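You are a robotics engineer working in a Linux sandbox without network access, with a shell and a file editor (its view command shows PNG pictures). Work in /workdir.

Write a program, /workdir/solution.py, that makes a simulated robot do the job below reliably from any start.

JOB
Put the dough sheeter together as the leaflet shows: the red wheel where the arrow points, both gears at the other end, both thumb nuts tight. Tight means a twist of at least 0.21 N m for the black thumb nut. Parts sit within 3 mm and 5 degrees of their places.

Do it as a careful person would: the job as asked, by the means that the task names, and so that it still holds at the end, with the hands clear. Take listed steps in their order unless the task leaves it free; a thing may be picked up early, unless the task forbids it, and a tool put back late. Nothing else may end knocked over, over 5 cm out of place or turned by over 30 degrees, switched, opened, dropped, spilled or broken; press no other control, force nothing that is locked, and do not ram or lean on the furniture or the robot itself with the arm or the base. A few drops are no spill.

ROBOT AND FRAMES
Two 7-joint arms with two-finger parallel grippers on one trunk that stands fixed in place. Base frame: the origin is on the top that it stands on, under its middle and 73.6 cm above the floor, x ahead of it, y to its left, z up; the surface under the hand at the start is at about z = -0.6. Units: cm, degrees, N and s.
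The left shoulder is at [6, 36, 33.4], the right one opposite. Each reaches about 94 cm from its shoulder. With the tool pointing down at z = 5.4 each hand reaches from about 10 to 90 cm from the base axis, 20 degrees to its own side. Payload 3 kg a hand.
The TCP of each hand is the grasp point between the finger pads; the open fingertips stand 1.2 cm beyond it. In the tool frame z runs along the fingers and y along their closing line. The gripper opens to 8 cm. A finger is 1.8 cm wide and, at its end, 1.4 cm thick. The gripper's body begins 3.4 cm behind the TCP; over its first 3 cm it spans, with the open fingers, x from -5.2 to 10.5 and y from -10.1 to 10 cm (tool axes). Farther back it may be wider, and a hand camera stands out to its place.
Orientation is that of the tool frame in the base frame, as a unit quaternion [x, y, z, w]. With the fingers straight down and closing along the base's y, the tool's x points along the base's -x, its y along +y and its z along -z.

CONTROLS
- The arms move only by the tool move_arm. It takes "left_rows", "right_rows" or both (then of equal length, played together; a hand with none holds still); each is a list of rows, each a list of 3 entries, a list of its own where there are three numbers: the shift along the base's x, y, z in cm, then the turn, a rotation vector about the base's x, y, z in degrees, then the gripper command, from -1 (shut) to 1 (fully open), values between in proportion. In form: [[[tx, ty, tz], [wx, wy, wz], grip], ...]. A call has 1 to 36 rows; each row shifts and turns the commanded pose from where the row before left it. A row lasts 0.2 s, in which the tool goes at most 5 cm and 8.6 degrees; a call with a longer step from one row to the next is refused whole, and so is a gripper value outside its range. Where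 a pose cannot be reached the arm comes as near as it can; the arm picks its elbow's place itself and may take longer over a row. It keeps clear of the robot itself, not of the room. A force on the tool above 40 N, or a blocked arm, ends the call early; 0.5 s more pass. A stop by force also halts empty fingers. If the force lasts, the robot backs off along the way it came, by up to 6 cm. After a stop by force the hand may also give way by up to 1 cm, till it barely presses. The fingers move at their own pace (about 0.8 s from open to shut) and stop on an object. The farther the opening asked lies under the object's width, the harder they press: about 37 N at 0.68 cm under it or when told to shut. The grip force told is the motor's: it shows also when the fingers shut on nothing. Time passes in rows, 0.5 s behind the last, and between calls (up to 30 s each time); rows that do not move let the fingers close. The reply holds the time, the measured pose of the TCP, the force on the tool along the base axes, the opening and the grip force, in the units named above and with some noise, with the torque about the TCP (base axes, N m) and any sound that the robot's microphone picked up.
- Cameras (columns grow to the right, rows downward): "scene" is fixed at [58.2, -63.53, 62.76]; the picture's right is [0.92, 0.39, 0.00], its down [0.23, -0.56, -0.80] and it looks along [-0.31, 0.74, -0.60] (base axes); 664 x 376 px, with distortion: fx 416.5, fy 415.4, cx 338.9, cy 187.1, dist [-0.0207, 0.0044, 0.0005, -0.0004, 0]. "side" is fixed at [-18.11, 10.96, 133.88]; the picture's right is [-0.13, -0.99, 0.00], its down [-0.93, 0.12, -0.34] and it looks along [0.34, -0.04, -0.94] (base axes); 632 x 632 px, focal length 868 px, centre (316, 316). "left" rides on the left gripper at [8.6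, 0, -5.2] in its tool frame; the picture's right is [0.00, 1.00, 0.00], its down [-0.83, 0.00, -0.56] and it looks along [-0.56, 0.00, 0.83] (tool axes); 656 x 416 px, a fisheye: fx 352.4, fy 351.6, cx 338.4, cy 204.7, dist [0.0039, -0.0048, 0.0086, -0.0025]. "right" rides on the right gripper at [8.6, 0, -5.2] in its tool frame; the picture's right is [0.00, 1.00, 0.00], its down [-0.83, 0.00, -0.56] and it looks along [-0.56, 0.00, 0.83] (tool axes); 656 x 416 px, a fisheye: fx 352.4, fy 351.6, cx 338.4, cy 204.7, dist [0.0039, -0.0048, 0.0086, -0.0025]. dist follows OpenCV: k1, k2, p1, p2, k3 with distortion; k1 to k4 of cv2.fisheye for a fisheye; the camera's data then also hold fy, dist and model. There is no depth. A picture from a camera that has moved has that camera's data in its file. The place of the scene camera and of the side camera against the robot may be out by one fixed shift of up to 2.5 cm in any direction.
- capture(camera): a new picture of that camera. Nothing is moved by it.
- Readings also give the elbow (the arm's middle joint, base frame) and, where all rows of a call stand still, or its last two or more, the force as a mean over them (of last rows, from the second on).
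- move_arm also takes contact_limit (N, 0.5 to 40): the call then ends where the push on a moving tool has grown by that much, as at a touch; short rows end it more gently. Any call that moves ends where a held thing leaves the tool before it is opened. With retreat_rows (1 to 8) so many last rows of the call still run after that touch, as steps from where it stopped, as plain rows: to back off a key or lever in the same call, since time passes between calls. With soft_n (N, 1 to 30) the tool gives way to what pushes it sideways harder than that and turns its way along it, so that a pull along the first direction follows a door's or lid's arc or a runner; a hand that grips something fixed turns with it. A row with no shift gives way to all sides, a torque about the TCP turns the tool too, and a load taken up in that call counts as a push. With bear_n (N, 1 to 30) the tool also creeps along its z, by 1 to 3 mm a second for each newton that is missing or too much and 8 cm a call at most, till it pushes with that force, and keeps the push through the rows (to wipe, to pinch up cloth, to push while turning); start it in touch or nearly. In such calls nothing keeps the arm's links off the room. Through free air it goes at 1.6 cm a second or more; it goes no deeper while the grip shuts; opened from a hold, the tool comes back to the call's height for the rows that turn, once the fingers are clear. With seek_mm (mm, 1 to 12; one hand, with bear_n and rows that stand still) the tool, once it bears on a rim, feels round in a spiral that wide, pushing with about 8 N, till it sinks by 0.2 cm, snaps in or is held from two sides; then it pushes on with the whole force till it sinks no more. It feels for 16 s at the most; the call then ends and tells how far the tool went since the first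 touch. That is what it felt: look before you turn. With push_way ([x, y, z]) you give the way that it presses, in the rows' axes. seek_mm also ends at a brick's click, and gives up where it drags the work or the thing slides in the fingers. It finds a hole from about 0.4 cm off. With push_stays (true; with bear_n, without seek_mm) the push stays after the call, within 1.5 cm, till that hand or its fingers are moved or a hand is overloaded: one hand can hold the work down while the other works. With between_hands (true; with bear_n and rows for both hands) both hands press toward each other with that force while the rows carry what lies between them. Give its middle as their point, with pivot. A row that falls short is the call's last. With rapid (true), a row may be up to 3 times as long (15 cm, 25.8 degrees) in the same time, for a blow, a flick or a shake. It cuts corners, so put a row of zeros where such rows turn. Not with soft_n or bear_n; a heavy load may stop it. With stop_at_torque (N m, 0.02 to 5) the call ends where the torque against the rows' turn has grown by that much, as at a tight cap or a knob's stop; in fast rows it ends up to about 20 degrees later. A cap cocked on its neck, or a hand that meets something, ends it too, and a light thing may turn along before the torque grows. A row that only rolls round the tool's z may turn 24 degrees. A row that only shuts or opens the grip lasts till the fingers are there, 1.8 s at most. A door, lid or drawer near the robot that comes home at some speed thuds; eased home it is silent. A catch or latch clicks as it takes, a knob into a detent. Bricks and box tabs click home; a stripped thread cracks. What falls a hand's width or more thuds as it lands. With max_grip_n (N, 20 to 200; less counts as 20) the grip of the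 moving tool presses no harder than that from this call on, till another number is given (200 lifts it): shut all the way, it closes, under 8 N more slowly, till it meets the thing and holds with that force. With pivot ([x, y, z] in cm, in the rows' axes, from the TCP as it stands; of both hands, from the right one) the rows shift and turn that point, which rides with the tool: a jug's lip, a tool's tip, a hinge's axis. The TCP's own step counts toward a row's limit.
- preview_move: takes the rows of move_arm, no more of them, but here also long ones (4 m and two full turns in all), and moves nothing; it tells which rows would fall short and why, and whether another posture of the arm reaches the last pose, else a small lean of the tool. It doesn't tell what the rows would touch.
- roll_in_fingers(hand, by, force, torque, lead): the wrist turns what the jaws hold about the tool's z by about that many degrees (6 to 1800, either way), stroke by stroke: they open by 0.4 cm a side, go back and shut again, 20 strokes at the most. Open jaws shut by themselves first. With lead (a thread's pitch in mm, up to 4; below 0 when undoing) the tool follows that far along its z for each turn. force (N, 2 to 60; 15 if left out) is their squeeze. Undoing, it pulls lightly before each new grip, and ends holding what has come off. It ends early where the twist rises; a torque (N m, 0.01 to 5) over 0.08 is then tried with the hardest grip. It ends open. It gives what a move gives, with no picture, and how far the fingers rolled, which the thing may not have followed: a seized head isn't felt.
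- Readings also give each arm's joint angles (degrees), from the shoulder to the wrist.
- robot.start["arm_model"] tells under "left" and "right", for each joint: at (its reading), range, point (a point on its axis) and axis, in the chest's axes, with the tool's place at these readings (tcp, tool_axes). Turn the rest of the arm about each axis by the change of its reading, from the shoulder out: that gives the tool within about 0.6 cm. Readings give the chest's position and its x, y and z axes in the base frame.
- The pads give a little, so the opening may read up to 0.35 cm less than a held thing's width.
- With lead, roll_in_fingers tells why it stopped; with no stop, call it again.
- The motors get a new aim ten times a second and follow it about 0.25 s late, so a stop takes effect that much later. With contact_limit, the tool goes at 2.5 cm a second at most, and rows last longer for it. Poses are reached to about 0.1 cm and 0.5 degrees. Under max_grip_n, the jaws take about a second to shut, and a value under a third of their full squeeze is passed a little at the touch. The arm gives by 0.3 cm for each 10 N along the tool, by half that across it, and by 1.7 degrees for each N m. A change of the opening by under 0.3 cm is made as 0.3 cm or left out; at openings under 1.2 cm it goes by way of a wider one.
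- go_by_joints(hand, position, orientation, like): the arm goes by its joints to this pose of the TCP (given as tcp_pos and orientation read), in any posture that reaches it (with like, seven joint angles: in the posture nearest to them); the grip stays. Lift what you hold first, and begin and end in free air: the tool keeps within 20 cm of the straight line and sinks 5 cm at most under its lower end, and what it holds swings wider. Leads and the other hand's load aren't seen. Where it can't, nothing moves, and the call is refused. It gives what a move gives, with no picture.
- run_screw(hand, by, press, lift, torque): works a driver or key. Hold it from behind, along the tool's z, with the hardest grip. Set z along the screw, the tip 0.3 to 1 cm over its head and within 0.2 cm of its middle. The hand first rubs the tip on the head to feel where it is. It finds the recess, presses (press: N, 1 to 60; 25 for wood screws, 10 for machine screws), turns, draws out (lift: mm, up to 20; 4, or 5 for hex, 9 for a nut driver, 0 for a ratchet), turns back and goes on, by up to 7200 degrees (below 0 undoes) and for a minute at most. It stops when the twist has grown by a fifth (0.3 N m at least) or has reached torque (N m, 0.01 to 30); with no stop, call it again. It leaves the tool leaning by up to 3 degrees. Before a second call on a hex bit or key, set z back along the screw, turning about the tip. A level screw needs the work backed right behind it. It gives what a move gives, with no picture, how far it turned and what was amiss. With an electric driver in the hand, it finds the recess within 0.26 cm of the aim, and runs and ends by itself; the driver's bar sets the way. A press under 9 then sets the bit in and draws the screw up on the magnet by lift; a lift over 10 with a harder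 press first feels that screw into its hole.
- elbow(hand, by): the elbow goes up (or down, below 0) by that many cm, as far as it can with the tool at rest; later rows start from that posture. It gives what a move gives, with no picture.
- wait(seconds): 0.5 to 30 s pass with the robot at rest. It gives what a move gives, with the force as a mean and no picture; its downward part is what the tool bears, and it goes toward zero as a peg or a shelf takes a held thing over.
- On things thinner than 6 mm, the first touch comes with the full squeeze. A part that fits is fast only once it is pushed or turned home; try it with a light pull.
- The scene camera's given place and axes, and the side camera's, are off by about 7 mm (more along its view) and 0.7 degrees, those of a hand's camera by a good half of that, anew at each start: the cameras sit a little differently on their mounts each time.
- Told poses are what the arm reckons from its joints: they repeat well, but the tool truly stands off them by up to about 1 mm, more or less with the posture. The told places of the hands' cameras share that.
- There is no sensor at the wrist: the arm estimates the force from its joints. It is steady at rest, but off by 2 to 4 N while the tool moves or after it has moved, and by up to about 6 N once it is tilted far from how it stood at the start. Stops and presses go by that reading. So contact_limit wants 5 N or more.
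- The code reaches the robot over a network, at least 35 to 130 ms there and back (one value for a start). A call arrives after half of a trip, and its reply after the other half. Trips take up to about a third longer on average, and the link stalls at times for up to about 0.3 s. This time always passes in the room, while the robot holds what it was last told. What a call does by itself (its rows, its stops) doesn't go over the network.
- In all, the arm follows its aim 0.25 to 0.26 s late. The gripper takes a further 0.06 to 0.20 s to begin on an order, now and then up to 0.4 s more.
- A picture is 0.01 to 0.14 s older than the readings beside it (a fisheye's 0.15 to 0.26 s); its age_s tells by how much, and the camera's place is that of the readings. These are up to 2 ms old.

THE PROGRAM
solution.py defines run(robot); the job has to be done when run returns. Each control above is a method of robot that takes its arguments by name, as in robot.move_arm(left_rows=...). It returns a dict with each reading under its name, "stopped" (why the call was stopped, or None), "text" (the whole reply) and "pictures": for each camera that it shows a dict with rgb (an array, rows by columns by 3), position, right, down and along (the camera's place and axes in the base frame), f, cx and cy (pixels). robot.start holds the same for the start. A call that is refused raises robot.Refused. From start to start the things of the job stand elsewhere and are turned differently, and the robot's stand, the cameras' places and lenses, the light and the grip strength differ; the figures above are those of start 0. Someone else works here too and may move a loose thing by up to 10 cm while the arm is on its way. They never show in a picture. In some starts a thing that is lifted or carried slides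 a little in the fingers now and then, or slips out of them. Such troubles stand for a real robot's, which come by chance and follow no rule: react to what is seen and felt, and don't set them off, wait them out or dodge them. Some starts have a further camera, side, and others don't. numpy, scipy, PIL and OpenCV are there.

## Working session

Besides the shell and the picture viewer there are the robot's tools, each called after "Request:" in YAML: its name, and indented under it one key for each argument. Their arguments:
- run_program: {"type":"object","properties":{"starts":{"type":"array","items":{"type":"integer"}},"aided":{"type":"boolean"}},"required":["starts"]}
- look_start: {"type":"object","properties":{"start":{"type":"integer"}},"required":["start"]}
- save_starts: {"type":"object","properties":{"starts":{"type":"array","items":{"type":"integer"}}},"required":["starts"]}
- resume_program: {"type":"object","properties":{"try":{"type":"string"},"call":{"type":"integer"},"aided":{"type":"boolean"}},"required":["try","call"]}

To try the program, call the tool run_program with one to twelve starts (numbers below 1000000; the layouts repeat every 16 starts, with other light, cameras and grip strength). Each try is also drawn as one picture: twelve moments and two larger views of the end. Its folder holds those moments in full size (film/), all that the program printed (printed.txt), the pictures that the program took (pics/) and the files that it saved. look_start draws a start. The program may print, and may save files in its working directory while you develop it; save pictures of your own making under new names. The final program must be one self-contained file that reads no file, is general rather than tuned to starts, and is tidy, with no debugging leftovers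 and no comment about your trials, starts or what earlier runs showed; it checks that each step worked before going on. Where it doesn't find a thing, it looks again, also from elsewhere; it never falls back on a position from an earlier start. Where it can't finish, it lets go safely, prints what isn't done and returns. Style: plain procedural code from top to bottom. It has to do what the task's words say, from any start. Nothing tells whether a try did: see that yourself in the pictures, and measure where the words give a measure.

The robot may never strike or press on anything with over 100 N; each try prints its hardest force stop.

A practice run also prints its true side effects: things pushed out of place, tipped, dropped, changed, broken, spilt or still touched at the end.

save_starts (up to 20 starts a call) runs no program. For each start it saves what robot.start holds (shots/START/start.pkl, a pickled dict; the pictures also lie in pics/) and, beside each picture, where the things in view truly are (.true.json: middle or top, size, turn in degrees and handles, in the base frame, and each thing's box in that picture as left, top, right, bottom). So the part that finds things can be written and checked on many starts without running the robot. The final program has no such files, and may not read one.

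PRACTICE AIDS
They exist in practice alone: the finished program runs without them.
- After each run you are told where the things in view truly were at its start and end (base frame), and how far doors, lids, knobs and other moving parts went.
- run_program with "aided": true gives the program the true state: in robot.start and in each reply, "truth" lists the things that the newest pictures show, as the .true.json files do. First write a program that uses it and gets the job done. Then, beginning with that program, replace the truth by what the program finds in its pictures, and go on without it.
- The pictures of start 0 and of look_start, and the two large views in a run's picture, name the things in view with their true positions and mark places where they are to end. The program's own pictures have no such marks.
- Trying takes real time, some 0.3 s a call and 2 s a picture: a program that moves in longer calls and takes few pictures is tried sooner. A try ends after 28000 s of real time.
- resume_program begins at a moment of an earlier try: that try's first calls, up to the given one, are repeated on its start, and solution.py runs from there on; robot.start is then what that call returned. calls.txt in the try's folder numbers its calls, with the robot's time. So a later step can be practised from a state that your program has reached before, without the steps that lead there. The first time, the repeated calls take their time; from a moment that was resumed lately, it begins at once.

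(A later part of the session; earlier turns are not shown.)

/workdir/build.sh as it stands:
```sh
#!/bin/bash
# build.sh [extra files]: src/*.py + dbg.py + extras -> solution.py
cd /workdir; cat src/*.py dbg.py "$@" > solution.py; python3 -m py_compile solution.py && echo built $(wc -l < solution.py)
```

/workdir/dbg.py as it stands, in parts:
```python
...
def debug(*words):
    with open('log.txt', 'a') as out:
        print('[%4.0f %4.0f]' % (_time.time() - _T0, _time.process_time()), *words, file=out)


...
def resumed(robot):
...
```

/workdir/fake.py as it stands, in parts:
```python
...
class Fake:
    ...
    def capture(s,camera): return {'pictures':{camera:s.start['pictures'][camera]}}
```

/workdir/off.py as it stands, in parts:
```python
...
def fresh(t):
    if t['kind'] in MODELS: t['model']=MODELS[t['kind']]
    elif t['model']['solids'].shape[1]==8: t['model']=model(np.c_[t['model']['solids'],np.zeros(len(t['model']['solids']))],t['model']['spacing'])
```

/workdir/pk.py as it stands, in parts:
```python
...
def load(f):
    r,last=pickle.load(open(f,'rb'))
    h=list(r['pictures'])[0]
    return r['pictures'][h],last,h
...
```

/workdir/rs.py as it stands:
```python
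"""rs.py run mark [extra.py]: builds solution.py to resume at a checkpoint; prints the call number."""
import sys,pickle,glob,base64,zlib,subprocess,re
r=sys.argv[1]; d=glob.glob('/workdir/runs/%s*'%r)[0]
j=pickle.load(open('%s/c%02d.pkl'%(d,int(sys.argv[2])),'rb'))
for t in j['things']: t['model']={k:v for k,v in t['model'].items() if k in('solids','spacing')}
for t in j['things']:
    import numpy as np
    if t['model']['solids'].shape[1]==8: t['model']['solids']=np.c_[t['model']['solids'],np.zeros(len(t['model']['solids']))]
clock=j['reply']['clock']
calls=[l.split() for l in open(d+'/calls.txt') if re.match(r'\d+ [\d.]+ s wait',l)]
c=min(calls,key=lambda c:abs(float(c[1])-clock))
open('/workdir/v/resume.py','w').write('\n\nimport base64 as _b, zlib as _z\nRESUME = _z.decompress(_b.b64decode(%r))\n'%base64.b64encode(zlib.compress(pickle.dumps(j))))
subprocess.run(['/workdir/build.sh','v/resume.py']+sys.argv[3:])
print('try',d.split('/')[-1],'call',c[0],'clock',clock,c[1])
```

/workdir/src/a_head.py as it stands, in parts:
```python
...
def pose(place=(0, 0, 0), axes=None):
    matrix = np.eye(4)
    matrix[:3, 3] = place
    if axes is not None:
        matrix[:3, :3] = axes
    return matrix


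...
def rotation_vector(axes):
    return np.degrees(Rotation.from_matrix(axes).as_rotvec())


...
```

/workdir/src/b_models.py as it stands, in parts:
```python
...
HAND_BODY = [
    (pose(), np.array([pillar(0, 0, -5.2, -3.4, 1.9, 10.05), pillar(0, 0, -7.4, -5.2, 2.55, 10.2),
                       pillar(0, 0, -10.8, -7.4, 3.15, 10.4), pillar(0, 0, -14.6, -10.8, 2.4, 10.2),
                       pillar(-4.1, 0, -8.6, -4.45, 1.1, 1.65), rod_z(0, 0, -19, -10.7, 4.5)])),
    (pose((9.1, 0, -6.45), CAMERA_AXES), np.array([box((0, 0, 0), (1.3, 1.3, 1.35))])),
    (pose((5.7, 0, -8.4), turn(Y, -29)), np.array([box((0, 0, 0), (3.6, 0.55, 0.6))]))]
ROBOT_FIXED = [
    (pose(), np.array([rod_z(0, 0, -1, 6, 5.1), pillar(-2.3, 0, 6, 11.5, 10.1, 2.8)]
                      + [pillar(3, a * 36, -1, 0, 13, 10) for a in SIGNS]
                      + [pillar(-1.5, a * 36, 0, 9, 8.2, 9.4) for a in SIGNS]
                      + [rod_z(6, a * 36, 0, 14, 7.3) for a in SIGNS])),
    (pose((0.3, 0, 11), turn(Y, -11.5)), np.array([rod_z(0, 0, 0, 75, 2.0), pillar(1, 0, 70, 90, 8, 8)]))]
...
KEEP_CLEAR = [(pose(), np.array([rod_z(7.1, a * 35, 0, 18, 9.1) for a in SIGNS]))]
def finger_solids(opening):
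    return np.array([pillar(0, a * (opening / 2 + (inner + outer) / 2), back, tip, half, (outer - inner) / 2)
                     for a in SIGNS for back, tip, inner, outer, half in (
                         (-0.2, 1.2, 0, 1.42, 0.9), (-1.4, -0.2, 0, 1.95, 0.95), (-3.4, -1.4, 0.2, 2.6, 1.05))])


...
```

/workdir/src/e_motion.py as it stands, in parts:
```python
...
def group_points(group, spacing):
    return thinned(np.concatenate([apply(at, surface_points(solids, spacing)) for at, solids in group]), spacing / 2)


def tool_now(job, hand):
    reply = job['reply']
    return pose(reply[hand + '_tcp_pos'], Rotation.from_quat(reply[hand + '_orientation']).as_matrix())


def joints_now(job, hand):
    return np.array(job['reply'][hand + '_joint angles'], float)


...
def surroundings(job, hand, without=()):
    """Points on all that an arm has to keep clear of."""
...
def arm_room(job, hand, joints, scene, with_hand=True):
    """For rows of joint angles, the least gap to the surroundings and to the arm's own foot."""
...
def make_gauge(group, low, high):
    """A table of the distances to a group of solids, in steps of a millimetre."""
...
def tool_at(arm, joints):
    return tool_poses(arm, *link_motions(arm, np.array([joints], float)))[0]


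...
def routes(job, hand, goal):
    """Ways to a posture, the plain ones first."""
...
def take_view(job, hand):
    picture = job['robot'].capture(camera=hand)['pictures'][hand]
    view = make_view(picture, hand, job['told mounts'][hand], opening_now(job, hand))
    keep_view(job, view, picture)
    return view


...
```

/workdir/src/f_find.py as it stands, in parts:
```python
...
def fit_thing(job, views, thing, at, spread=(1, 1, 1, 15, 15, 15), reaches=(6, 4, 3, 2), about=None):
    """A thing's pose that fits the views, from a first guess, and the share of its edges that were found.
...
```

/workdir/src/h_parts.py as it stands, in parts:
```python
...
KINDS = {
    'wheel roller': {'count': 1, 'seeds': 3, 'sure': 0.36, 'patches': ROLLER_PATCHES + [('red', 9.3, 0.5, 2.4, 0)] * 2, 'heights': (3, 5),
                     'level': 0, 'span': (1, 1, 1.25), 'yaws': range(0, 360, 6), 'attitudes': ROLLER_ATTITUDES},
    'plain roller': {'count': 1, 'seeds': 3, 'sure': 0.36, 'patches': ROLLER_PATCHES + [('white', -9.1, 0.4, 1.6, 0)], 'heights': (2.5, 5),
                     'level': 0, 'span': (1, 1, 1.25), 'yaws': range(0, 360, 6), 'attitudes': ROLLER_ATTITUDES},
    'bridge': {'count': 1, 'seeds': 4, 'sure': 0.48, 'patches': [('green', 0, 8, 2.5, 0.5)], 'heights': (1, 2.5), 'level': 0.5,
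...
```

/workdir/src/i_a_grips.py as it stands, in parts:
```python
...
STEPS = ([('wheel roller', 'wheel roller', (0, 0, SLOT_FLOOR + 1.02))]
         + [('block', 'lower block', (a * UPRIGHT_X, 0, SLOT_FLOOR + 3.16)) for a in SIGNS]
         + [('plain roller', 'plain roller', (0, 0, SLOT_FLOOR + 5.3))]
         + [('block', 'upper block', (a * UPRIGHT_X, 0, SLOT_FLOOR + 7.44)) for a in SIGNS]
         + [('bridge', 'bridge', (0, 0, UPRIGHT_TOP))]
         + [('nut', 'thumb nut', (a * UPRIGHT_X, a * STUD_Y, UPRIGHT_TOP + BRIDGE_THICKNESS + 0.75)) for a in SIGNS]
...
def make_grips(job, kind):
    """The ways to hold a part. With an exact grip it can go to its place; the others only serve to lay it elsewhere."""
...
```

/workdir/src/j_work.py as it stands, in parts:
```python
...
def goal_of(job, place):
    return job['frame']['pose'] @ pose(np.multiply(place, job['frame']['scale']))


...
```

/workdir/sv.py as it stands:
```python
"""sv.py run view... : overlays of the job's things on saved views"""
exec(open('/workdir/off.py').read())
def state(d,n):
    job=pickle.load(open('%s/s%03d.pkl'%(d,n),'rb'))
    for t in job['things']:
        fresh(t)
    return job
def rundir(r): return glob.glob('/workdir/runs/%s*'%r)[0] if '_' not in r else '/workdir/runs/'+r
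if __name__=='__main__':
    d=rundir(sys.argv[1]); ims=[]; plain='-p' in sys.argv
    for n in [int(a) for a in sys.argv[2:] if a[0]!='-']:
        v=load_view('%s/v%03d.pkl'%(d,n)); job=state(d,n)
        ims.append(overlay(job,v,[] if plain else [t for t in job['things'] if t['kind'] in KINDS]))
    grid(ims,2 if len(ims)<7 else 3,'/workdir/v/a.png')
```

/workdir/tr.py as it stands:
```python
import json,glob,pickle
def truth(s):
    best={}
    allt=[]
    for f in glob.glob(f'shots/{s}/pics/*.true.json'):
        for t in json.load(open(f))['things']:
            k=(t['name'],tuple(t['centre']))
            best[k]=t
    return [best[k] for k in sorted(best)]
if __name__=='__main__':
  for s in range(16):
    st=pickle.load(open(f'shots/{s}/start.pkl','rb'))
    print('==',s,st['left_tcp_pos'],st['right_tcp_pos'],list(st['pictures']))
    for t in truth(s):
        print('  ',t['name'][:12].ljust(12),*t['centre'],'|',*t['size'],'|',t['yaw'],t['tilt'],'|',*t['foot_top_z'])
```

```bash
cd /workdir; export OMP_NUM_THREADS=1; cat runs/014*/log.txt; python3 sv.py 014 118 119 120 -p
```

```text
[ 213    4] [[-164.0, 164.0], [-99.0, 99.0], [-164.0, 164.0], [6.0, 174.0], [-164.0, 164.0], [-33.0, 179.0], [-209.0, 119.0]] [[-164.  164.]
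 [ -99.   99.]
 [-164.  164.]
 [   6.  174.]
 [-164.  164.]
 [ -33.  179.]
 [-209.  119.]]
[ 213    4] start nut over goal [-0.04  0.    1.77] F [1.5, 0.8, 2.0] M [-0.09, 0.04, 0.11] w 2.92 j7 -171.6 stop None t 751.7
[ 218    4] touch nut over goal [ 0.02 -0.01  1.31] F [-0.3, -1.2, 1.7] M [0.07, -0.14, 0.2] w 2.92 j7 -170.8 stop stopped in row 8 (right hand): the force on the tool changed by as much as was asked; the commanded pose now lies on the row's line, as far along as the tool got t 759.3
[ 218    4] clock: 759.3
left_tcp_pos: [51.51, 36.0, 59.37]
left_orientation: [0.0, 0.992, 0.001, 0.128]
left_wrist_force: [-0.3, 0.9, 1.2]
left_moment: [-0.08, -0.07, -0.1]
left_gripper_width: 2.1
left_grasp_force: 0.0
left_joint angles: [-0.1, -24.9, 0.1, 109.8, -0.1, 80.3, 0.1]
left_elbow: [0.19, 36.01, 65.5]
right_tcp_pos: [32.76, 8.62, 16.82]
right_orientation: [0.907, 0.421, 0.0, -0.002]
right_wrist_force: [-0.3, -1.2, 1.7]
right_moment: [0.07, -0.14, 0.2]
right_gripper_width: 2.92
right_grasp_force: 34.2
right_joint angles: [57.7, 9.7, 1.3, 133.2, 0.0, 37.0, -170.8]
right_elbow: [12.98, -24.52, 63.21]
right joints allow a turn about the tool's z of: [330.0, -40.0]
chest position: [0.01, -0.0, 33.41]
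chest axes: [[1.0, 0.0, 0.0], [0.0, 1.0, 0.0], [0.0, 0.0, 1.0]]
stopped in row 8 (right hand): the force on the tool changed by as much as was asked; the commanded pose now lies on the row's line, as far along as the tool got
[ 221    5] turn 0 nut over goal [-0.    0.04  1.27] F [0.0, -4.3, 4.0] M [-0.09, 0.14, 0.19] w 2.92 j7 -131.7 stop None t 761.0
[ 222    5] turn 1 nut over goal [-0.07  0.04  0.8 ] F [-0.7, -5.9, 4.5] M [-0.28, 0.05, 0.3] w 2.9 j7 -91.9 stop None t 762.6
[ 225    5] turn 2 nut over goal [-0.05  0.07  0.78] F [-2.2, -7.4, 7.1] M [-0.12, 0.08, 0.28] w 2.9 j7 -52.4 stop None t 764.2
[ 227    5] turn 3 nut over goal [0.02 0.09 0.75] F [-1.2, -7.6, 3.2] M [0.02, 0.17, 0.15] w 2.9 j7 -12.8 stop None t 765.8
[ 229    5] turn 4 nut over goal [0.08 0.07 0.73] F [-4.4, -8.5, 6.8] M [0.2, -0.17, 0.19] w 2.9 j7 26.7 stop None t 767.4
[ 231    5] turn 5 nut over goal [0.07 0.02 0.73] F [-7.3, -5.7, 8.9] M [-0.17, -0.06, 0.14] w 2.9 j7 65.6 stop None t 769.0
[ 231    5] clock: 769.0
left_tcp_pos: [51.5, 36.0, 59.37]
left_orientation: [0.0, 0.992, 0.001, 0.128]
left_wrist_force: [-0.2, 0.9, 1.4]
left_moment: [-0.09, -0.07, -0.1]
left_gripper_width: 2.1
left_grasp_force: 0.1
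left_joint angles: [-0.1, -24.9, 0.1, 109.8, -0.1, 80.3, 0.1]
left_elbow: [0.19, 36.01, 65.5]
right_tcp_pos: [32.58, 8.54, 16.24]
right_orientation: [0.086, 0.996, -0.003, -0.002]
right_wrist_force: [-7.3, -5.7, 8.9]
right_moment: [-0.17, -0.06, 0.14]
right_gripper_width: 2.9
right_grasp_force: 33.9
right_joint angles: [74.8, 10.8, -15.4, 133.2, 4.9, 36.9, 65.6]
right_elbow: [11.71, -23.29, 63.01]
right joints allow a turn about the tool's z of: [90.0, -280.0]
chest position: [0.01, -0.0, 33.41]
chest axes: [[1.0, 0.0, 0.0001], [0.0, 1.0, 0.0], [-0.0001, 0.0, 1.0]]
[ 258    5] rolled nut over goal [ 0.16 -0.01  0.6 ] F [1.8, -0.2, 1.3] M [-0.02, 0.01, 0.05] w 4.51 j7 63.5 stop None t 799.0
[ 258    5] clock: 799.0
left_tcp_pos: [51.51, 36.0, 59.36]
left_orientation: [0.0, 0.992, 0.001, 0.128]
left_wrist_force: [0.0, 0.8, 1.4]
left_mean force: [-0.18, 0.9, 1.42]
left_moment: [-0.09, 0.01, -0.06]
left_gripper_width: 2.1
left_grasp_force: 0.0
left_joint angles: [-0.1, -24.9, 0.1, 109.8, -0.1, 80.3, 0.1]
left_elbow: [0.19, 36.01, 65.5]
right_tcp_pos: [32.67, 8.51, 16.11]
right_orientation: [0.088, 0.996, -0.002, -0.003]
right_wrist_force: [1.8, -0.2, 1.3]
right_mean force: [1.99, 0.11, 1.3]
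right_moment: [-0.02, 0.01, 0.05]
right_gripper_width: 4.51
right_grasp_force: 0.0
right_joint angles: [82.8, 11.5, -23.5, 133.2, 7.9, 36.8, 63.5]
right_elbow: [10.99, -22.8, 62.89]
chest position: [0.01, -0.0, 33.41]
chest axes: [[1.0, 0.0, 0.0], [0.0, 1.0, 0.0], [0.0, 0.0, 1.0]]
fingers rolled: 360.0
strokes: 3
[ 258    5] {'stopped': None, 'clock': 799.0, 'chest position': [0.01, -0.0, 33.41], 'chest axes': [[1.0, 0.0, 0.0], [0.0, 1.0, 0.0], [0.0, 0.0, 1.0]], 'fingers rolled': 360.0, 'strokes': 3, 'pictures': {}}
```

View /workdir/v/a.png

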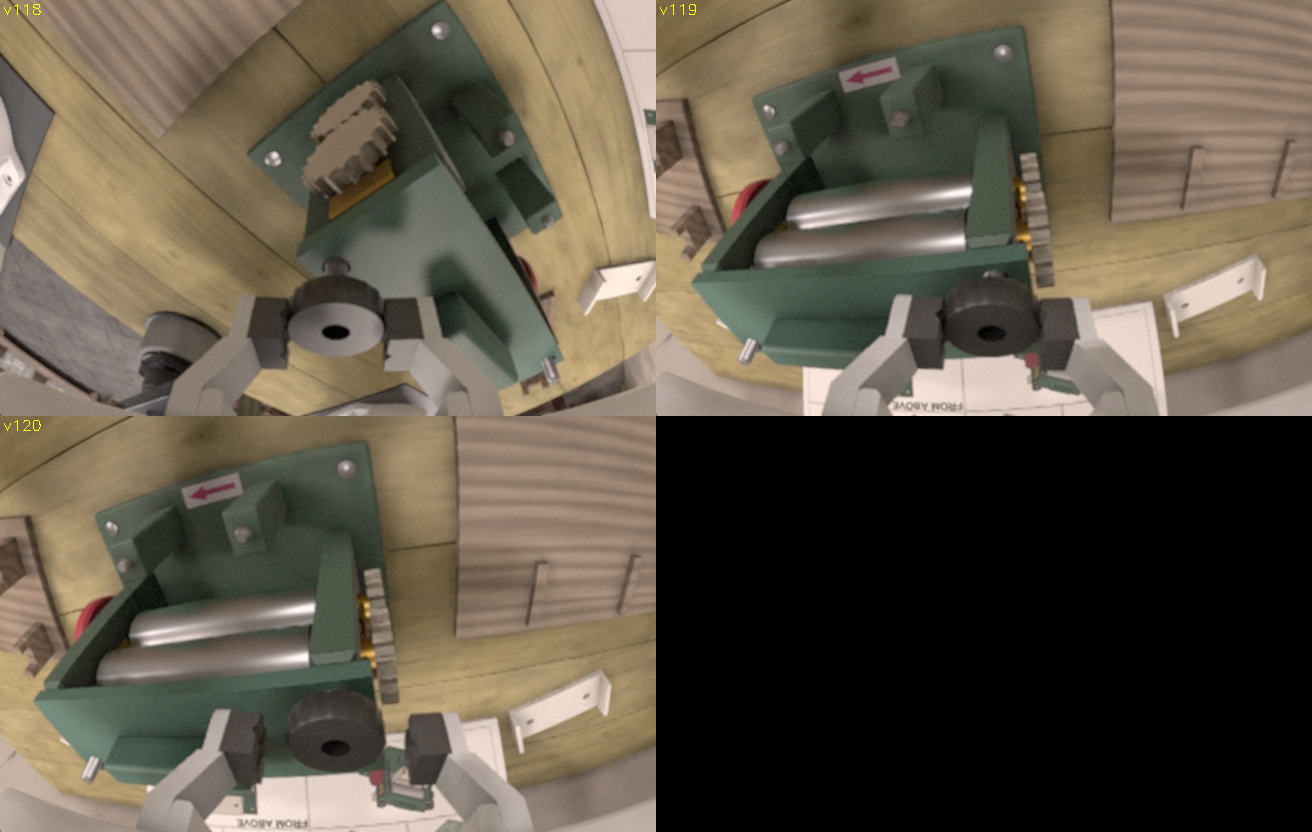

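```bash
cd /workdir; export OMP_NUM_THREADS=1; cat > x_nut2.py <<'EOF'


def run(robot):
    job = resumed(robot)
    hand = job['held']['hand']
    goal = goal_of(job, STEPS[7][2])
    seat = job['held']['seat']
    thing = job['held']['thing']
    job['held'] = None
    job['reply'] = robot.wait(seconds=0.5)
    job['aim'][hand] = tool_now(job, hand)
    def show(tag):
        r = job['reply']
        now = tool_now(job, hand)
        debug(tag, 'nut over goal', (now @ seat)[:3, 3] - goal[:3, 3], 'F', r[hand + '_wrist_force'], 'M', r[hand + '_moment'], 'w', r[hand + '_gripper_width'], 'j', r[hand + '_joint angles'], 'stop', r['stopped'], 't', r['clock'])
        debug({k: v for k, v in job['reply'].items() if not k.startswith(('left_', 'right_', 'chest', 'truth')) and k != 'text'})
        debug(r['text'].split('chest axes')[-1])
        view = take_view(job, hand)
        at, share = fit_thing(job, [view], thing, pose((now @ seat)[:3, 3]), (0.05, 0.05, 0.3, 0.3, 0.3, 0.01))
        debug('seen', round(share, 2), at[:3, 3] - goal[:3, 3])
        debug([t for t in robot.capture(camera=hand).get('truth', []) if 'nut' in t['name']])
    show('start')
    for k in range(2):
        job['reply'] = robot.roll_in_fingers(hand=hand, by=720, force=15, torque=0.35, lead=1.5)
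        show('rolled')
    job['reply'] = robot.roll_in_fingers(hand=hand, by=720, force=15, torque=0.35, lead=1.5)
    show('rolled')
EOF
python3 rs.py 013 28 x_nut2.py; tail -3 runs/014*/calls.txt
```

```text
built 2079
try 013_start3 call 446 clock 751.7 751.7
455 769.1 s capture
456 799.0 s roll_in_fingers
457 799.1 s capture
```

Request:
resume_program:
  try: "014_start3"
  call: 457
  aided: true

```text
start 3: the program ran to its end; ended at 944 s after 12 calls; force stops 0; side effects: none; picture: runs/015_start3/film.png
truly, at the start (base frame, cm): wheel roller middle [17.8, -2.8, 2.7], turned 122.0 degrees; plain roller middle [33.5, -28.6, 4.6], turned -106.0 degrees; brass block middle [16.0, 26.2, 0.8], turned -115.0 degrees; brass block middle [6.8, 15.2, 0.8], turned 108.0 degrees; brass block middle [39.9, 28.2, 1.7], turned 139.0 degrees; brass block middle [28.8, 48.0, 0.8], turned 49.0 degrees; green bridge middle [40.6, 16.5, 2.0], turned -180.0 degrees; white feed plate middle [54.1, 29.1, 0.9], turned 108.0 degrees; white feed plate middle [47.8, -27.5, 0.9], turned -37.0 degrees; black thumb nut middle [35.9, 38.2, 1.4], turned 156.0 degrees; black thumb nut middle [29.9, 30.4, 1.4], turned -41.0 degrees; leaflet middle [62.6, 1.2, 12.4], turned -90.0 degrees; sheeter parts board middle [32.3, 27.9, 0.5], turned -92.0 degrees
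truly, at the end (base frame, cm): wheel roller middle [34.8, -0.2, 5.2], turned -90.0 degrees; plain roller middle [34.7, 1.9, 9.5], turned -90.0 degrees; brass block middle [34.7, 8.6, 11.6], turned -90.0 degrees; brass block middle [34.7, -6.1, 7.4], turned -90.0 degrees; brass block middle [34.7, -6.2, 11.6], turned 90.0 degrees; green bridge middle [34.8, 1.3, 14.3], turned -90.0 degrees; white feed plate middle [54.1, 29.1, 0.9], turned 108.0 degrees; white feed plate middle [47.8, -27.5, 0.9], turned -37.0 degrees; black thumb nut middle [35.9, 38.2, 1.4], turned 156.0 degrees; black thumb nut middle [32.6, 8.5, 14.4], turned 48.0 degrees; sheeter parts board middle [32.3, 27.9, 0.5], turned -92.0 degrees; leaflet middle [62.6, 1.2, 12.4], turned -90.0 degrees; roller rest middle [28.9, -28.1, 2.2], turned -106.0 degrees
```

```bash
cd /workdir; export OMP_NUM_THREADS=1; cat runs/015*/log.txt; python3 sv.py 015 118 119 120 121 -p
```

```text
[  53    4] start nut over goal [0.17 0.01 0.59] F [1.8, -0.3, 1.4] M [-0.01, 0.0, 0.04] w 4.51 j [82.8, 11.5, -23.5, 133.2, 7.9, 36.8, 63.5] stop None t 803.8
[  53    4] {'stopped': None, 'clock': 803.8, 'pictures': {}}
[  53    4] : [[1.0, 0.0, 0.0], [0.0, 1.0, 0.0], [0.0, 0.0, 1.0]]
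[  54    4] seen 0.53 [0.08 0.03 0.54]
[  54    4] [{'name': 'black thumb nut', 'centre': [35.9, 38.2, 1.4], 'size': [3.1, 3.1, 1.5], 'yaw': 156.0, 'tilt': 0, 'foot_top_z': [0.6, 2.2]}, {'name': 'black thumb nut', 'centre': [32.6, 8.5, 15.0], 'size': [3.1, 3.1, 1.5], 'yaw': -56.0, 'tilt': 0, 'foot_top_z': [14.3, 15.8]}]
[  98    4] rolled nut over goal [0.15 0.03 0.37] F [2.3, -1.2, 1.9] M [0.09, 0.0, 0.11] w 4.51 j [69.3, 11.0, -10.1, 133.2, 4.2, 36.4, 66.4] stop None t 856.7
[  98    4] {'stopped': None, 'clock': 856.7, 'fingers rolled': 720.0, 'strokes': 5, 'pictures': {}}
[  98    4] : [[1.0, 0.0, 0.0], [0.0, 1.0, 0.0], [0.0, 0.0, 1.0]]
fingers rolled: 720.0
strokes: 5
[  99    4] seen 0.57 [0.09 0.04 0.25]
[ 100    4] [{'name': 'black thumb nut', 'centre': [35.9, 38.2, 1.4], 'size': [3.1, 3.1, 1.5], 'yaw': 156.0, 'tilt': 0, 'foot_top_z': [0.6, 2.2]}, {'name': 'black thumb nut', 'centre': [32.6, 8.5, 14.8], 'size': [3.1, 3.1, 1.5], 'yaw': -55.0, 'tilt': 0, 'foot_top_z': [14.0, 15.5]}]
[ 145    4] rolled nut over goal [ 0.15  0.01 -0.01] F [1.7, 0.2, 1.1] M [-0.09, 0.03, 0.12] w 4.51 j [49.2, 11.6, 9.6, 133.1, -2.5, 36.1, 72.1] stop None t 908.7
[ 145    4] {'stopped': None, 'clock': 908.7, 'fingers rolled': 720.0, 'strokes': 5, 'pictures': {}}
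[ 145    4] : [[1.0, 0.0, 0.0], [0.0, 1.0, 0.0], [0.0, 0.0, 1.0]]
fingers rolled: 720.0
strokes: 5
[ 146    4] seen 0.57 [0.08 0.02 0.03]
[ 147    4] [{'name': 'black thumb nut', 'centre': [35.9, 38.2, 1.4], 'size': [3.1, 3.1, 1.5], 'yaw': 156.0, 'tilt': 0, 'foot_top_z': [0.6, 2.2]}, {'name': 'black thumb nut', 'centre': [32.6, 8.5, 14.5], 'size': [3.1, 3.1, 1.5], 'yaw': -56.0, 'tilt': 0, 'foot_top_z': [13.7, 15.3]}]
[ 178    4] rolled nut over goal [-0.1   0.04 -0.17] F [0.8, -0.5, 0.9] M [-0.08, -0.04, 0.13] w 4.51 j [24.8, 13.9, 33.6, 133.1, -12.6, 36.3, -83.9] stop the twist at the wrist rose to the torque asked for t 944.0
[ 178    4] {'stopped': 'the twist at the wrist rose to the torque asked for', 'clock': 944.0, 'fingers rolled': 239.0, 'strokes': 4, 'pictures': {}}
[ 178    4] : [[1.0, 0.0, 0.0], [0.0, 1.0, 0.0], [0.0, 0.0, 1.0]]
fingers rolled: 239.0
strokes: 4
stopped: the twist at the wrist rose to the torque asked for
[ 179    4] seen 0.51 [-0.08  0.08 -0.09]
[ 180    4] [{'name': 'black thumb nut', 'centre': [35.9, 38.2, 1.4], 'size': [3.1, 3.1, 1.5], 'yaw': 156.0, 'tilt': 0, 'foot_top_z': [0.6, 2.2]}, {'name': 'black thumb nut', 'centre': [32.6, 8.5, 14.4], 'size': [3.1, 3.1, 1.5], 'yaw': 48.0, 'tilt': 0, 'foot_top_z': [13.7, 15.2]}]
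```

View /workdir/v/a.png

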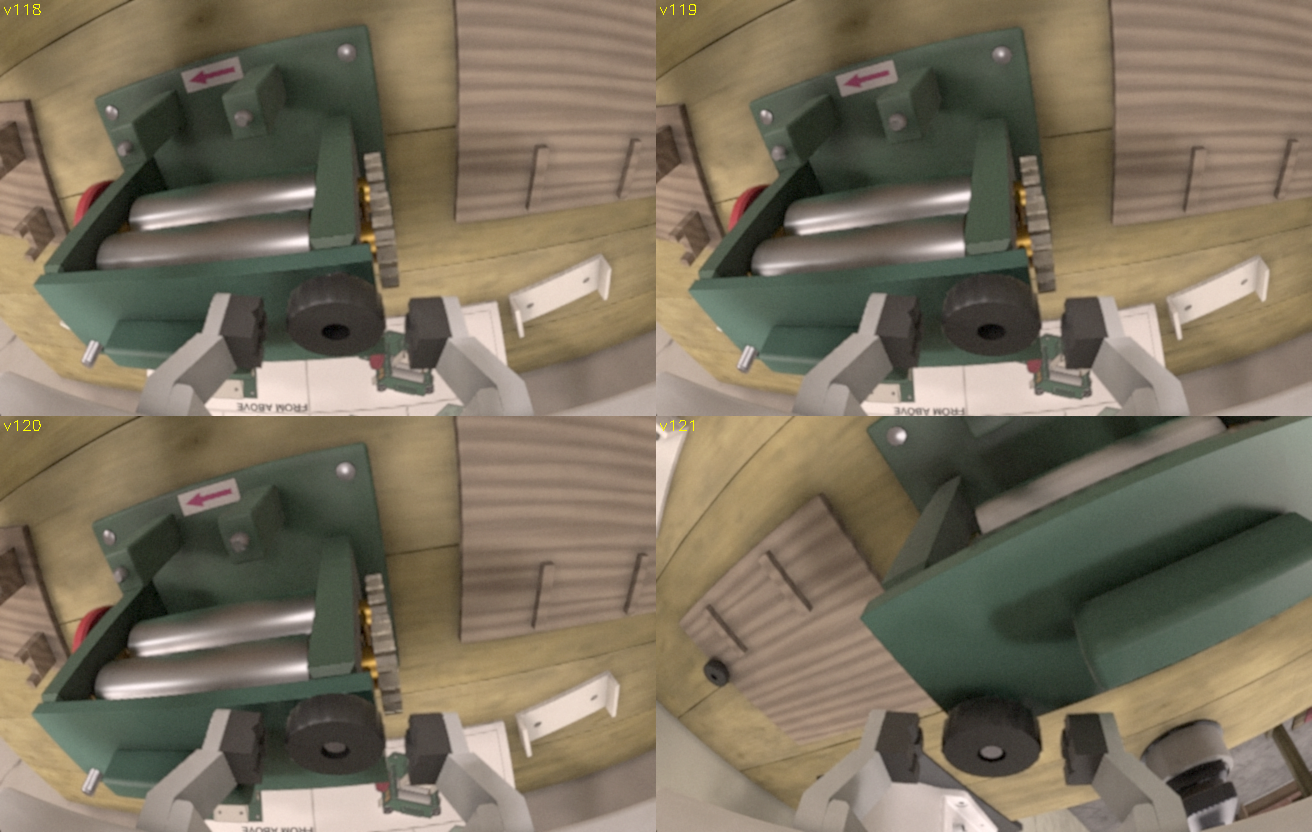

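```bash
cd /workdir; export OMP_NUM_THREADS=1; cat > x_nut3.py <<'EOF'


def run(robot):
    job = resumed(robot)
    hand = job['held']['hand']
    job['held'] = None
    job['reply'] = robot.wait(seconds=0.5)
    job['aim'][hand] = tool_now(job, hand)
    first = tool_now(job, hand)
    def show(tag, look):
        r = job['reply']
        now = tool_now(job, hand)
        debug(tag, 'turned', rotation_vector(now[:3, :3] @ first[:3, :3].T), 'M', r[hand + '_moment'], 'w', r[hand + '_gripper_width'], r[hand + '_grasp_force'], 'stop', r['stopped'], r['text'].split('chest axes')[-1][60:],
              [t['yaw'] for t in robot.capture(camera=hand).get('truth', []) if 'nut' in t['name'] and t['centre'][2] > 10] if look else '')
    show('start', 1)
    def roll(by, grip):
        job['reply'] = robot.move_arm(**{hand + '_rows': [[[0, 0, 0], [0, 0, by / 2], grip]] * 2})
    roll(4, 0.12); show('free back', 0)
    roll(-4, 0.12); show('free on', 0)
    roll(0, -1); show('shut', 1)
    for k in range(12):
        roll(-1, -1); show('step', k % 2)
    for k in range(14):
        roll(-3, -1); show('step', 1)
    for k in range(14):
        roll(2, -1); show('undo', k % 2)
EOF
python3 rs.py 013 28 x_nut3.py; tail -3 runs/015*/calls.txt
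```

```text
built 2078
try 013_start3 call 446 clock 751.7 751.7
467 944.0 s roll_in_fingers
468 944.1 s capture
469 944.3 s capture
```

Request:
resume_program:
  try: "015_start3"
  call: 469
  aided: true

```text
start 3: the program ran to its end; ended at 996 s after 73 calls; force stops 0; side effects: sh nut1 is still touched; picture: runs/016_start3/film.png
truly, at the start (base frame, cm): wheel roller middle [17.8, -2.8, 2.7], turned 122.0 degrees; plain roller middle [33.5, -28.6, 4.6], turned -106.0 degrees; brass block middle [16.0, 26.2, 0.8], turned -115.0 degrees; brass block middle [6.8, 15.2, 0.8], turned 108.0 degrees; brass block middle [39.9, 28.2, 1.7], turned 139.0 degrees; brass block middle [28.8, 48.0, 0.8], turned 49.0 degrees; green bridge middle [40.6, 16.5, 2.0], turned -180.0 degrees; white feed plate middle [54.1, 29.1, 0.9], turned 108.0 degrees; white feed plate middle [47.8, -27.5, 0.9], turned -37.0 degrees; black thumb nut middle [35.9, 38.2, 1.4], turned 156.0 degrees; black thumb nut middle [29.9, 30.4, 1.4], turned -41.0 degrees; leaflet middle [62.6, 1.2, 12.4], turned -90.0 degrees; sheeter parts board middle [32.3, 27.9, 0.5], turned -92.0 degrees
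truly, at the end (base frame, cm): wheel roller middle [34.8, -0.2, 5.2], turned -90.0 degrees; plain roller middle [34.7, 1.9, 9.5], turned -90.0 degrees; brass block middle [34.7, 8.6, 11.6], turned -90.0 degrees; brass block middle [34.7, -6.2, 11.6], turned 90.0 degrees; green bridge middle [34.8, 1.3, 14.3], turned -90.0 degrees; white feed plate middle [54.1, 29.1, 0.9], turned 108.0 degrees; white feed plate middle [47.8, -27.5, 0.9], turned -37.0 degrees; black thumb nut middle [35.9, 38.2, 1.4], turned 156.0 degrees; black thumb nut middle [32.6, 8.5, 14.4], turned 47.0 degrees; sheeter parts board middle [32.3, 27.9, 0.5], turned -92.0 degrees; leaflet middle [62.6, 1.2, 12.4], turned -90.0 degrees; roller rest middle [28.9, -28.1, 2.2], turned -106.0 degrees
```

```bash
cd /workdir; cut -c1-200 runs/016*/log.txt
```

```text
[ 133    4] start turned [0. 0. 0.] M [-0.08, -0.03, 0.14] w 4.51 0.1 stop None  [48.0]
[ 134    4] free back turned [-0.01 -0.1   3.87] M [-0.08, -0.17, 0.05] w 4.51 0.0 stop None  
[ 134    4] free on turned [0. 0. 0.] M [0.03, -0.04, 0.13] w 4.51 0.0 stop None  
[ 137    4] shut turned [ 0.08 -0.14  0.11] M [0.34, -0.18, 0.25] w 2.9 33.5 stop None  [48.0]
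[ 139    4] step turned [ 0.08 -0.14 -0.14] M [-0.19, 0.14, 0.47] w 2.9 34.2 stop None  
[ 141    4] step turned [ 0.08 -0.14 -1.31] M [0.01, 0.24, 0.53] w 2.9 33.8 stop None  [48.0]
[ 143    4] step turned [ 0.07 -0.14 -2.25] M [0.14, 0.08, 0.62] w 2.9 33.4 stop None  
[ 146    4] step turned [ 0.07 -0.15 -3.2 ] M [-0.17, 0.28, 0.5] w 2.9 34.2 stop None  [46.0]
[ 147    4] step turned [ 0.07 -0.15 -4.17] M [0.07, 0.05, 0.66] w 2.9 34.2 stop None  
[ 150    4] step turned [ 0.09 -0.04 -5.12] M [0.1, -0.11, 0.46] w 2.9 34.7 stop None  [45.0]
[ 151    4] step turned [ 0.09 -0.04 -5.95] M [-0.22, 0.27, 0.52] w 2.92 33.5 stop None  
[ 154    4] step turned [ 0.08 -0.04 -7.15] M [0.14, -0.17, 0.57] w 2.92 34.1 stop None  [44.0]
[ 155    4] step turned [ 0.19 -0.07 -8.02] M [0.05, -0.17, 0.52] w 2.92 34.2 stop None  
[ 157    4] step turned [ 0.19 -0.07 -9.21] M [0.07, -0.26, 0.42] w 2.92 33.4 stop None  [44.0]
[ 159    4] step turned [  0.04  -0.16 -10.3 ] M [-0.19, 0.21, 0.51] w 2.94 33.7 stop None  
[ 161    4] step turned [  0.04  -0.16 -11.49] M [-0.1, 0.14, 0.62] w 2.94 33.7 stop None  [43.0]
[ 163    4] step turned [  0.03  -0.17 -14.21] M [0.27, -0.13, 0.46] w 2.96 33.9 stop None  [43.0]
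[ 166    4] step turned [  0.02  -0.17 -17.41] M [0.01, 0.02, 0.52] w 2.96 33.3 stop None  [43.0]
[ 168    4] step turned [  0.03  -0.07 -20.79] M [0.17, -0.1, 0.45] w 2.96 33.5 stop None  [43.0]
[ 170    4] step turned [  0.02  -0.07 -23.35] M [-0.03, 0.17, 0.28] w 2.96 33.9 stop None  [43.0]
[ 173    4] step turned [  0.12  -0.1  -26.43] M [0.1, 0.06, 0.15] w 2.94 34.3 stop None  [43.0]
[ 175    4] step turned [  0.08  -0.22 -29.91] M [-0.09, 0.11, 0.24] w 2.92 34.0 stop None  [43.0]
[ 177    4] step turned [  0.41   0.17 -32.43] M [0.04, -0.13, 0.38] w 2.9 34.1 stop None  [43.0]
[ 180    4] step turned [  0.11  -0.   -35.26] M [-0.07, 0.08, 0.61] w 2.9 33.8 stop None  [43.0]
[ 182    4] step turned [  0.1   -0.   -38.25] M [0.03, 0.16, 0.68] w 2.92 33.8 stop None  [42.0]
[ 184    4] step turned [  0.09  -0.01 -41.24] M [0.06, -0.09, 0.45] w 2.94 33.6 stop None  [42.0]
[ 186    4] step turned [  0.08  -0.01 -44.26] M [-0.01, 0.05, 0.43] w 2.94 33.9 stop None  [42.0]
[ 188    4] step turned [  0.06  -0.01 -47.63] M [0.01, -0.02, 0.45] w 2.96 33.6 stop None  [42.0]
[ 191    4] step turned [  0.16  -0.04 -50.48] M [-0.06, 0.06, 0.4] w 2.96 33.6 stop None  [42.0]
[ 193    4] step turned [  0.15  -0.04 -53.49] M [0.04, -0.08, 0.38] w 2.96 33.2 stop None  [42.0]
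[ 194    4] undo turned [  0.16  -0.04 -52.75] M [-0.09, 0.03, -0.22] w 2.96 33.9 stop None  
[ 197    4] undo turned [  0.16  -0.04 -50.57] M [0.12, -0.03, -0.26] w 2.96 34.0 stop None  [42.0]
[ 198    4] undo turned [  0.14  -0.15 -48.53] M [0.03, -0.1, -0.21] w 2.96 33.8 stop None  
[ 200    4] undo turned [  0.15  -0.15 -46.49] M [-0.16, 0.16, -0.18] w 2.96 34.4 stop None  [42.0]
[ 202    4] undo turned [  0.3   -0.07 -44.52] M [-0.18, 0.04, -0.16] w 2.96 33.4 stop None  
[ 204    4] undo turned [ -0.14   0.05 -42.13] M [-0.18, 0.1, 0.02] w 2.94 33.9 stop None  [43.0]
[ 205    4] undo turned [ -0.05  -0.09 -40.25] M [-0.18, -0.27, -0.05] w 2.94 33.6 stop None  
[ 207    4] undo turned [  0.07  -0.12 -38.25] M [0.02, -0.05, -0.03] w 2.92 34.4 stop None  [43.0]
[ 209    4] undo turned [  0.11  -0.   -36.34] M [0.08, -0.2, -0.07] w 2.9 34.6 stop None  
[ 211    5] undo turned [  0.12  -0.   -34.79] M [-0.02, -0.1, -0.21] w 2.9 33.4 stop None  [43.0]
[ 213    5] undo turned [  0.24  -0.03 -32.69] M [0.06, -0.22, -0.32] w 2.9 33.9 stop None  
[ 215    5] undo turned [ -0.15  -0.16 -30.84] M [-0.15, 0.04, -0.33] w 2.9 34.0 stop None  [44.0]
[ 217    5] undo turned [ -0.11  -0.05 -28.89] M [0.17, -0.17, -0.38] w 2.9 34.0 stop None  
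[ 219    5] undo turned [ -0.02  -0.19 -26.89] M [0.22, -0.13, -0.13] w 2.9 33.6 stop None  [47.0]
```

```bash
cd /workdir; cut -c1-210 runs/013*/log.txt | head -75; grep -n -i -B2 -A2 "slip\|left the" runs/013*/calls.txt | head -20
```

```text
[   6    4] == checkpoint 13 step 4 clock 411.4 held False
[  14    6] inspect block ['v065', 'v066'] 0.53 [15.96 26.31  0.82] [ 0.   -0.05  0.21] [-0.  0.  1.]
[  15    6] plan upper block right exact 16.3 tilt 20 [-0.    0.82  0.93] 4.3 19.5 0
[  21    7] still there v067 0.51 1.0 [-0.03  0.03 -0.  ] 0.0
[  26    7] still there v068 0.49 1.0 [ 0.24 -0.16 -0.01] 0.1
[  28    7] take right True None [0.   0.05 0.14]
[  30    7] closed 2.27 2.27 [0.2, -0.1, 1.8]
[  35    7] lifted 2.27 [0.7, 0.8, 0.7] [-0.11, -0.19, 0.04]
[  36    7] seat v069 0.53 [-0.09  0.02  0.09] [ 0.13  0.64 -0.24]
[  37    7] == checkpoint 14 step 4 clock 452.5 held True
[  39    7] put in block height 7.5 entry 2.27 short 0.3 tilt 21 [  32.4    15.02   20.    118.89   12.83   60.51 -135.14]
[  40    7] seat v070 0.59 [-0.   -0.01 -0.  ] [-0.05 -0.78  0.01]
[  41    7] frame v070 0.57 [-0.07 -0.06 -0.06] [-0.03  0.07  0.51]
[  46    7] seat v071 0.53 [ 0.   -0.    0.01] [ 0.04 -0.24 -0.01]
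[  46    7] frame v071 0.51 [-0.03 -0.07 -0.04] [-0.01  0.02  0.08]
[  47    7] steady [ 0.01 -0.   -0.11 -0.06 -0.12  0.03]
[  47    7] == checkpoint 15 step 4 clock 461.4 held True
[  51    7] push (0, 0) 0.43 False [2.7, -0.6, 2.8] [-0.01, -0.23, 0.17] [0.11 0.01]
[  60    8] placed ['v073', 'v074'] 0.47 [-0.04  0.1  -0.11]
[  61    8] == checkpoint 16 step 5 clock 478.3 held False
[  69    9] inspect block ['v075', 'v076'] 0.62 [28.81 48.08  0.72] [-0.03 -0.07  0.12] [-0.  0.  1.]
[  69    9] plan upper block left exact 10.7 tilt 20 [ 0.   -0.39  1.08] 4.3 7.5 0
[  73    9] still there v077 0.69 1.0 [ 0.   -0.01 -0.  ] 0.1
[  76   10] still there v078 0.62 1.0 [-0.05  0.01 -0.01] 0.1
[  78   10] take left True None [-0.02 -0.01  0.03]
[  79   10] closed 2.27 2.27 [-1.1, -0.2, 0.9]
[  84   10] == checkpoint 17 step 5 clock 512.9 held False
[  93   11] inspect block ['v079', 'v080', 'v081'] 0.03 [27.61 47.66  8.01] [-1.1  -0.37 -0.19] [0.59 0.03 0.81]
[ 108   13] found block [28.94 47.94  0.72] 0.59
[ 108   13] == checkpoint 18 step 5 clock 545.8 held False
[ 114   14] inspect block ['v086', 'v087'] 0.55 [28.94 47.93  0.68] [-0.01 -0.01 -0.04] [0. 0. 1.]
[ 115   15] plan upper block left exact 37.9 tilt 30 [ 0.   -0.19  1.22] 4.3 7.5 0
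[ 118   15] still there v088 0.66 1.0 [-0.04 -0.01  0.  ] 0.6
[ 121   15] still there v089 0.64 1.0 [ 0.02 -0.01 -0.  ] 0.0
[ 123   15] take left True None [-0.01 -0.03 -0.02]
[ 124   15] closed 2.27 2.27 [-1.5, 0.0, 1.8]
[ 127   15] lifted 2.27 [-1.9, 0.4, -2.1] [-0.03, -0.14, -0.07]
[ 128   15] seat v090 0.68 [ 0.04  0.01 -0.  ] [-0.09 -0.55 -0.18]
[ 129   15] == checkpoint 19 step 5 clock 574.5 held True
[ 132   16] put in block height 7.5 entry 2.27 short 0.3 tilt 30 [ 48.06  14.73   0.   118.21  23.67  70.19  35.24]
[ 133   16] seat v091 0.56 [0.   0.01 0.1 ] [-0.22 -0.9   0.02]
[ 133   16] frame v091 0.59 [ 0.04 -0.05  0.  ] [-0.02 -0.05 -0.08]
[ 138   16] seat v092 0.66 [-0.04 -0.01  0.03] [-0.02 -1.28  0.14]
[ 138   16] frame v092 0.58 [ 0.05 -0.02 -0.01] [ 0.05 -0.07 -0.01]
[ 139   16] steady [ 0.04 -0.04 -0.04 -0.08  0.34 -0.01]
[ 140   16] steady [ 0.05 -0.05 -0.02  0.2  -0.38  0.15]
[ 141   16] steady [-0.02  0.02  0.02  0.03 -0.02 -0.04]
[ 142   16] == checkpoint 20 step 5 clock 587.4 held True
[ 145   16] push (0, 0) 0.26 False [-3.5, 1.0, 2.4] [-0.08, -0.2, -0.05] [-0.05 -0.01]
[ 153   16] placed ['v094', 'v095'] 0.59 [-0.01 -0.06 -0.02]
[ 153   16] == checkpoint 21 step 6 clock 602.0 held False
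[ 160   17] inspect bridge ['v096', 'v097'] 0.55 [40.6  16.48  0.63] [-0.02  0.    0.08] [-0. -0.  1.]
[ 161   18] plan bridge left exact 6.1 tilt 10 [-0.16  0.    2.64] 3.4 7.5 0
[ 165   18] still there v098 0.63 0.94 [-0.02  0.03 -0.02] 0.2
[ 167   19] still there v099 0.52 0.74 [-0.03  0.01 -0.04] 0.2
[ 169   19] take left True None [-0.03 -0.05  0.04]
[ 171   19] closed 1.41 1.39 [-2.5, 0.2, 2.1]
[ 175   19] lifted 1.41 [-0.8, 0.1, -3.6] [-0.06, -0.06, -0.01]
[ 176   19] seat v100 0.65 [0.03 0.   0.08] [-0.15 -0.41  0.17]
[ 177   19] == checkpoint 22 step 6 clock 629.4 held True
[ 180   21] no route left [  25.9    5.     2.5  150.6    8.3   33.4 -158.3] [ 49.62  -6.66   0.   150.67  13.13  29.28 -51.3 ]
[ 190   22] laid [50.  43.  -0.3] [ 0.03 -0.06  0.73] stopped in row 7 (left hand): the force on the tool changed by as much as was asked; the commanded pose now lies on the row's line, as far along as the tool
[ 193   22] == checkpoint 23 step 6 clock 645.6 held False
[ 197   22] inspect bridge ['v101', 'v102'] 0.63 [50.02 42.96 -0.44] [ 0.02 -0.04 -0.14] [ 0.   -0.02  1.  ]
[ 198   23] plan bridge left exact 4.4 tilt 1 [-0.    0.    2.66] 3.4 7.5 0
[ 202   23] still there v103 0.69 1.0 [ 0.06 -0.01 -0.01] 0.1
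[ 205   23] still there v104 0.65 1.0 [-0.02  0.02 -0.02] 0.1
[ 207   23] take left True None [-0.05 -0.01  0.02]
[ 208   23] closed 1.41 1.39 [0.6, 1.1, 2.6]
[ 211   23] lifted 1.41 [-0.5, -0.1, -2.2] [0.01, 0.01, -0.12]
[ 212   23] seat v105 0.66 [0.02 0.   0.04] [ 0.37 -0.05  0.05]
[ 213   23] == checkpoint 24 step 6 clock 673.3 held True
[ 218   24] put in bridge height 4.5 entry 2.09 short 0 tilt 0 [ 50.54  -4.31   0.   145.69  -0.7   38.55 -38.85]
[ 219   24] seat v106 0.66 [-0.   -0.   -0.01] [ 0.08 -0.07  0.03]
[ 219   24] frame v106 0.0 [-0.  0.  0.] [-0.  0. -0.]
```

```bash
cd /workdir; export OMP_NUM_THREADS=1; cat >> off.py <<'EOF'
def fulljob(f):
    job=pickle.load(open(f,'rb'))
    for t in job['things']: fresh(t)
    job.update({'views': [], 'hand points': group_points(HAND_BODY, 2.2), 'robot points': group_points(ROBOT_FIXED + KEEP_CLEAR, 1.0),
                'body gauge': make_gauge(HAND_BODY, (-6.3, 0, -20.1), (12.1, 11.6, -2.2)),
                'finger gauge': make_gauge([(pose(), finger_solids(0)[3:])], (-2.2, -1.2, -4.5), (2.3, 3.8, 2.4))})
    job['grips'] = {kind: make_grips(job, kind) for kind in KINDS}
    return job
EOF
cat > t24.py <<'EOF'
exec(open('/workdir/off.py').read())
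job=fulljob('runs/013_start3/c22.pkl'); hand='left'; scene=surroundings(job,hand)
goal=np.array([49.62,-6.66,0,150.67,13.13,29.28,-51.3]); arm=job['arms'][hand]
print(tool_now(job,hand)[:3,3],tool_at(arm,goal)[:3,3])
print(arm_room(job,hand,np.array([joints_now(job,hand),goal]),scene),arm_room(job,hand,np.array([joints_now(job,hand),goal]),scene,False))
for k,st in enumerate(routes(job,hand,goal)):
    if k>9: break
    print([arm_room(job,hand,np.linspace(a,b,9),scene).round(1).tolist() for a,b in zip(st,st[1:])])
EOF
python3 t24.py
```

```text
[40.69 16.47 10.77] [34.73  1.37 20.04]
[1.93 1.82] [6. 6.]
[[1.9, -0.6, -0.5, -0.5, -0.5, 0.3, 1.0, 0.4, 1.8]]
[[1.9, 1.4, 0.8, 1.2, 1.5, 1.6, 2.8, 4.3, 5.8], [5.8, 5.1, 4.5, 4.0, 3.8, 3.8, 2.8, 2.1, 1.8]]
[[1.9, -0.4, -0.6, -0.6, 0.8, 2.3, 1.9, 3.8, 5.8], [5.8, 5.3, 4.8, 4.3, 3.8, 3.3, 2.8, 2.3, 1.8]]
[[1.9, 1.4, 0.8, 1.2, 1.5, 1.6, 2.8, 4.3, 5.8], [5.8, 5.6, 5.5, 5.5, 5.9, 6.0, 5.4, 5.6, 5.8], [5.8, 5.3, 4.8, 4.3, 3.8, 3.3, 2.8, 2.3, 1.8]]
[[1.9, 1.1, 1.9, 2.4, 5.1, 6.0, 6.0, 6.0, 6.0], [6.0, 6.0, 6.0, 6.0, 6.0, 6.0, 5.4, 3.5, 1.8]]
[[1.9, -0.5, -0.3, 1.7, 5.8, 6.0, 6.0, 6.0, 6.0], [6.0, 6.0, 6.0, 6.0, 6.0, 6.0, 5.6, 3.7, 1.8]]
[[1.9, 1.1, 1.9, 2.4, 5.1, 6.0, 6.0, 6.0, 6.0], [6.0, 6.0, 6.0, 6.0, 6.0, 6.0, 6.0, 6.0, 6.0], [6.0, 6.0, 6.0, 6.0, 6.0, 6.0, 5.6, 3.7, 1.8]]
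[[1.9, 0.7, 1.8, 5.2, 6.0, 6.0, 6.0, 6.0, 6.0], [6.0, 6.0, 6.0, 6.0, 6.0, 6.0, 6.0, 4.6, 1.8]]
[[1.9, -0.5, 0.4, 5.2, 6.0, 6.0, 6.0, 6.0, 6.0], [6.0, 6.0, 6.0, 6.0, 6.0, 6.0, 6.0, 4.7, 1.8]]
[[1.9, 0.7, 1.8, 5.2, 6.0, 6.0, 6.0, 6.0, 6.0], [6.0, 6.0, 6.0, 6.0, 6.0, 6.0, 6.0, 6.0, 6.0], [6.0, 6.0, 6.0, 6.0, 6.0, 6.0, 6.0, 4.7, 1.8]]
```

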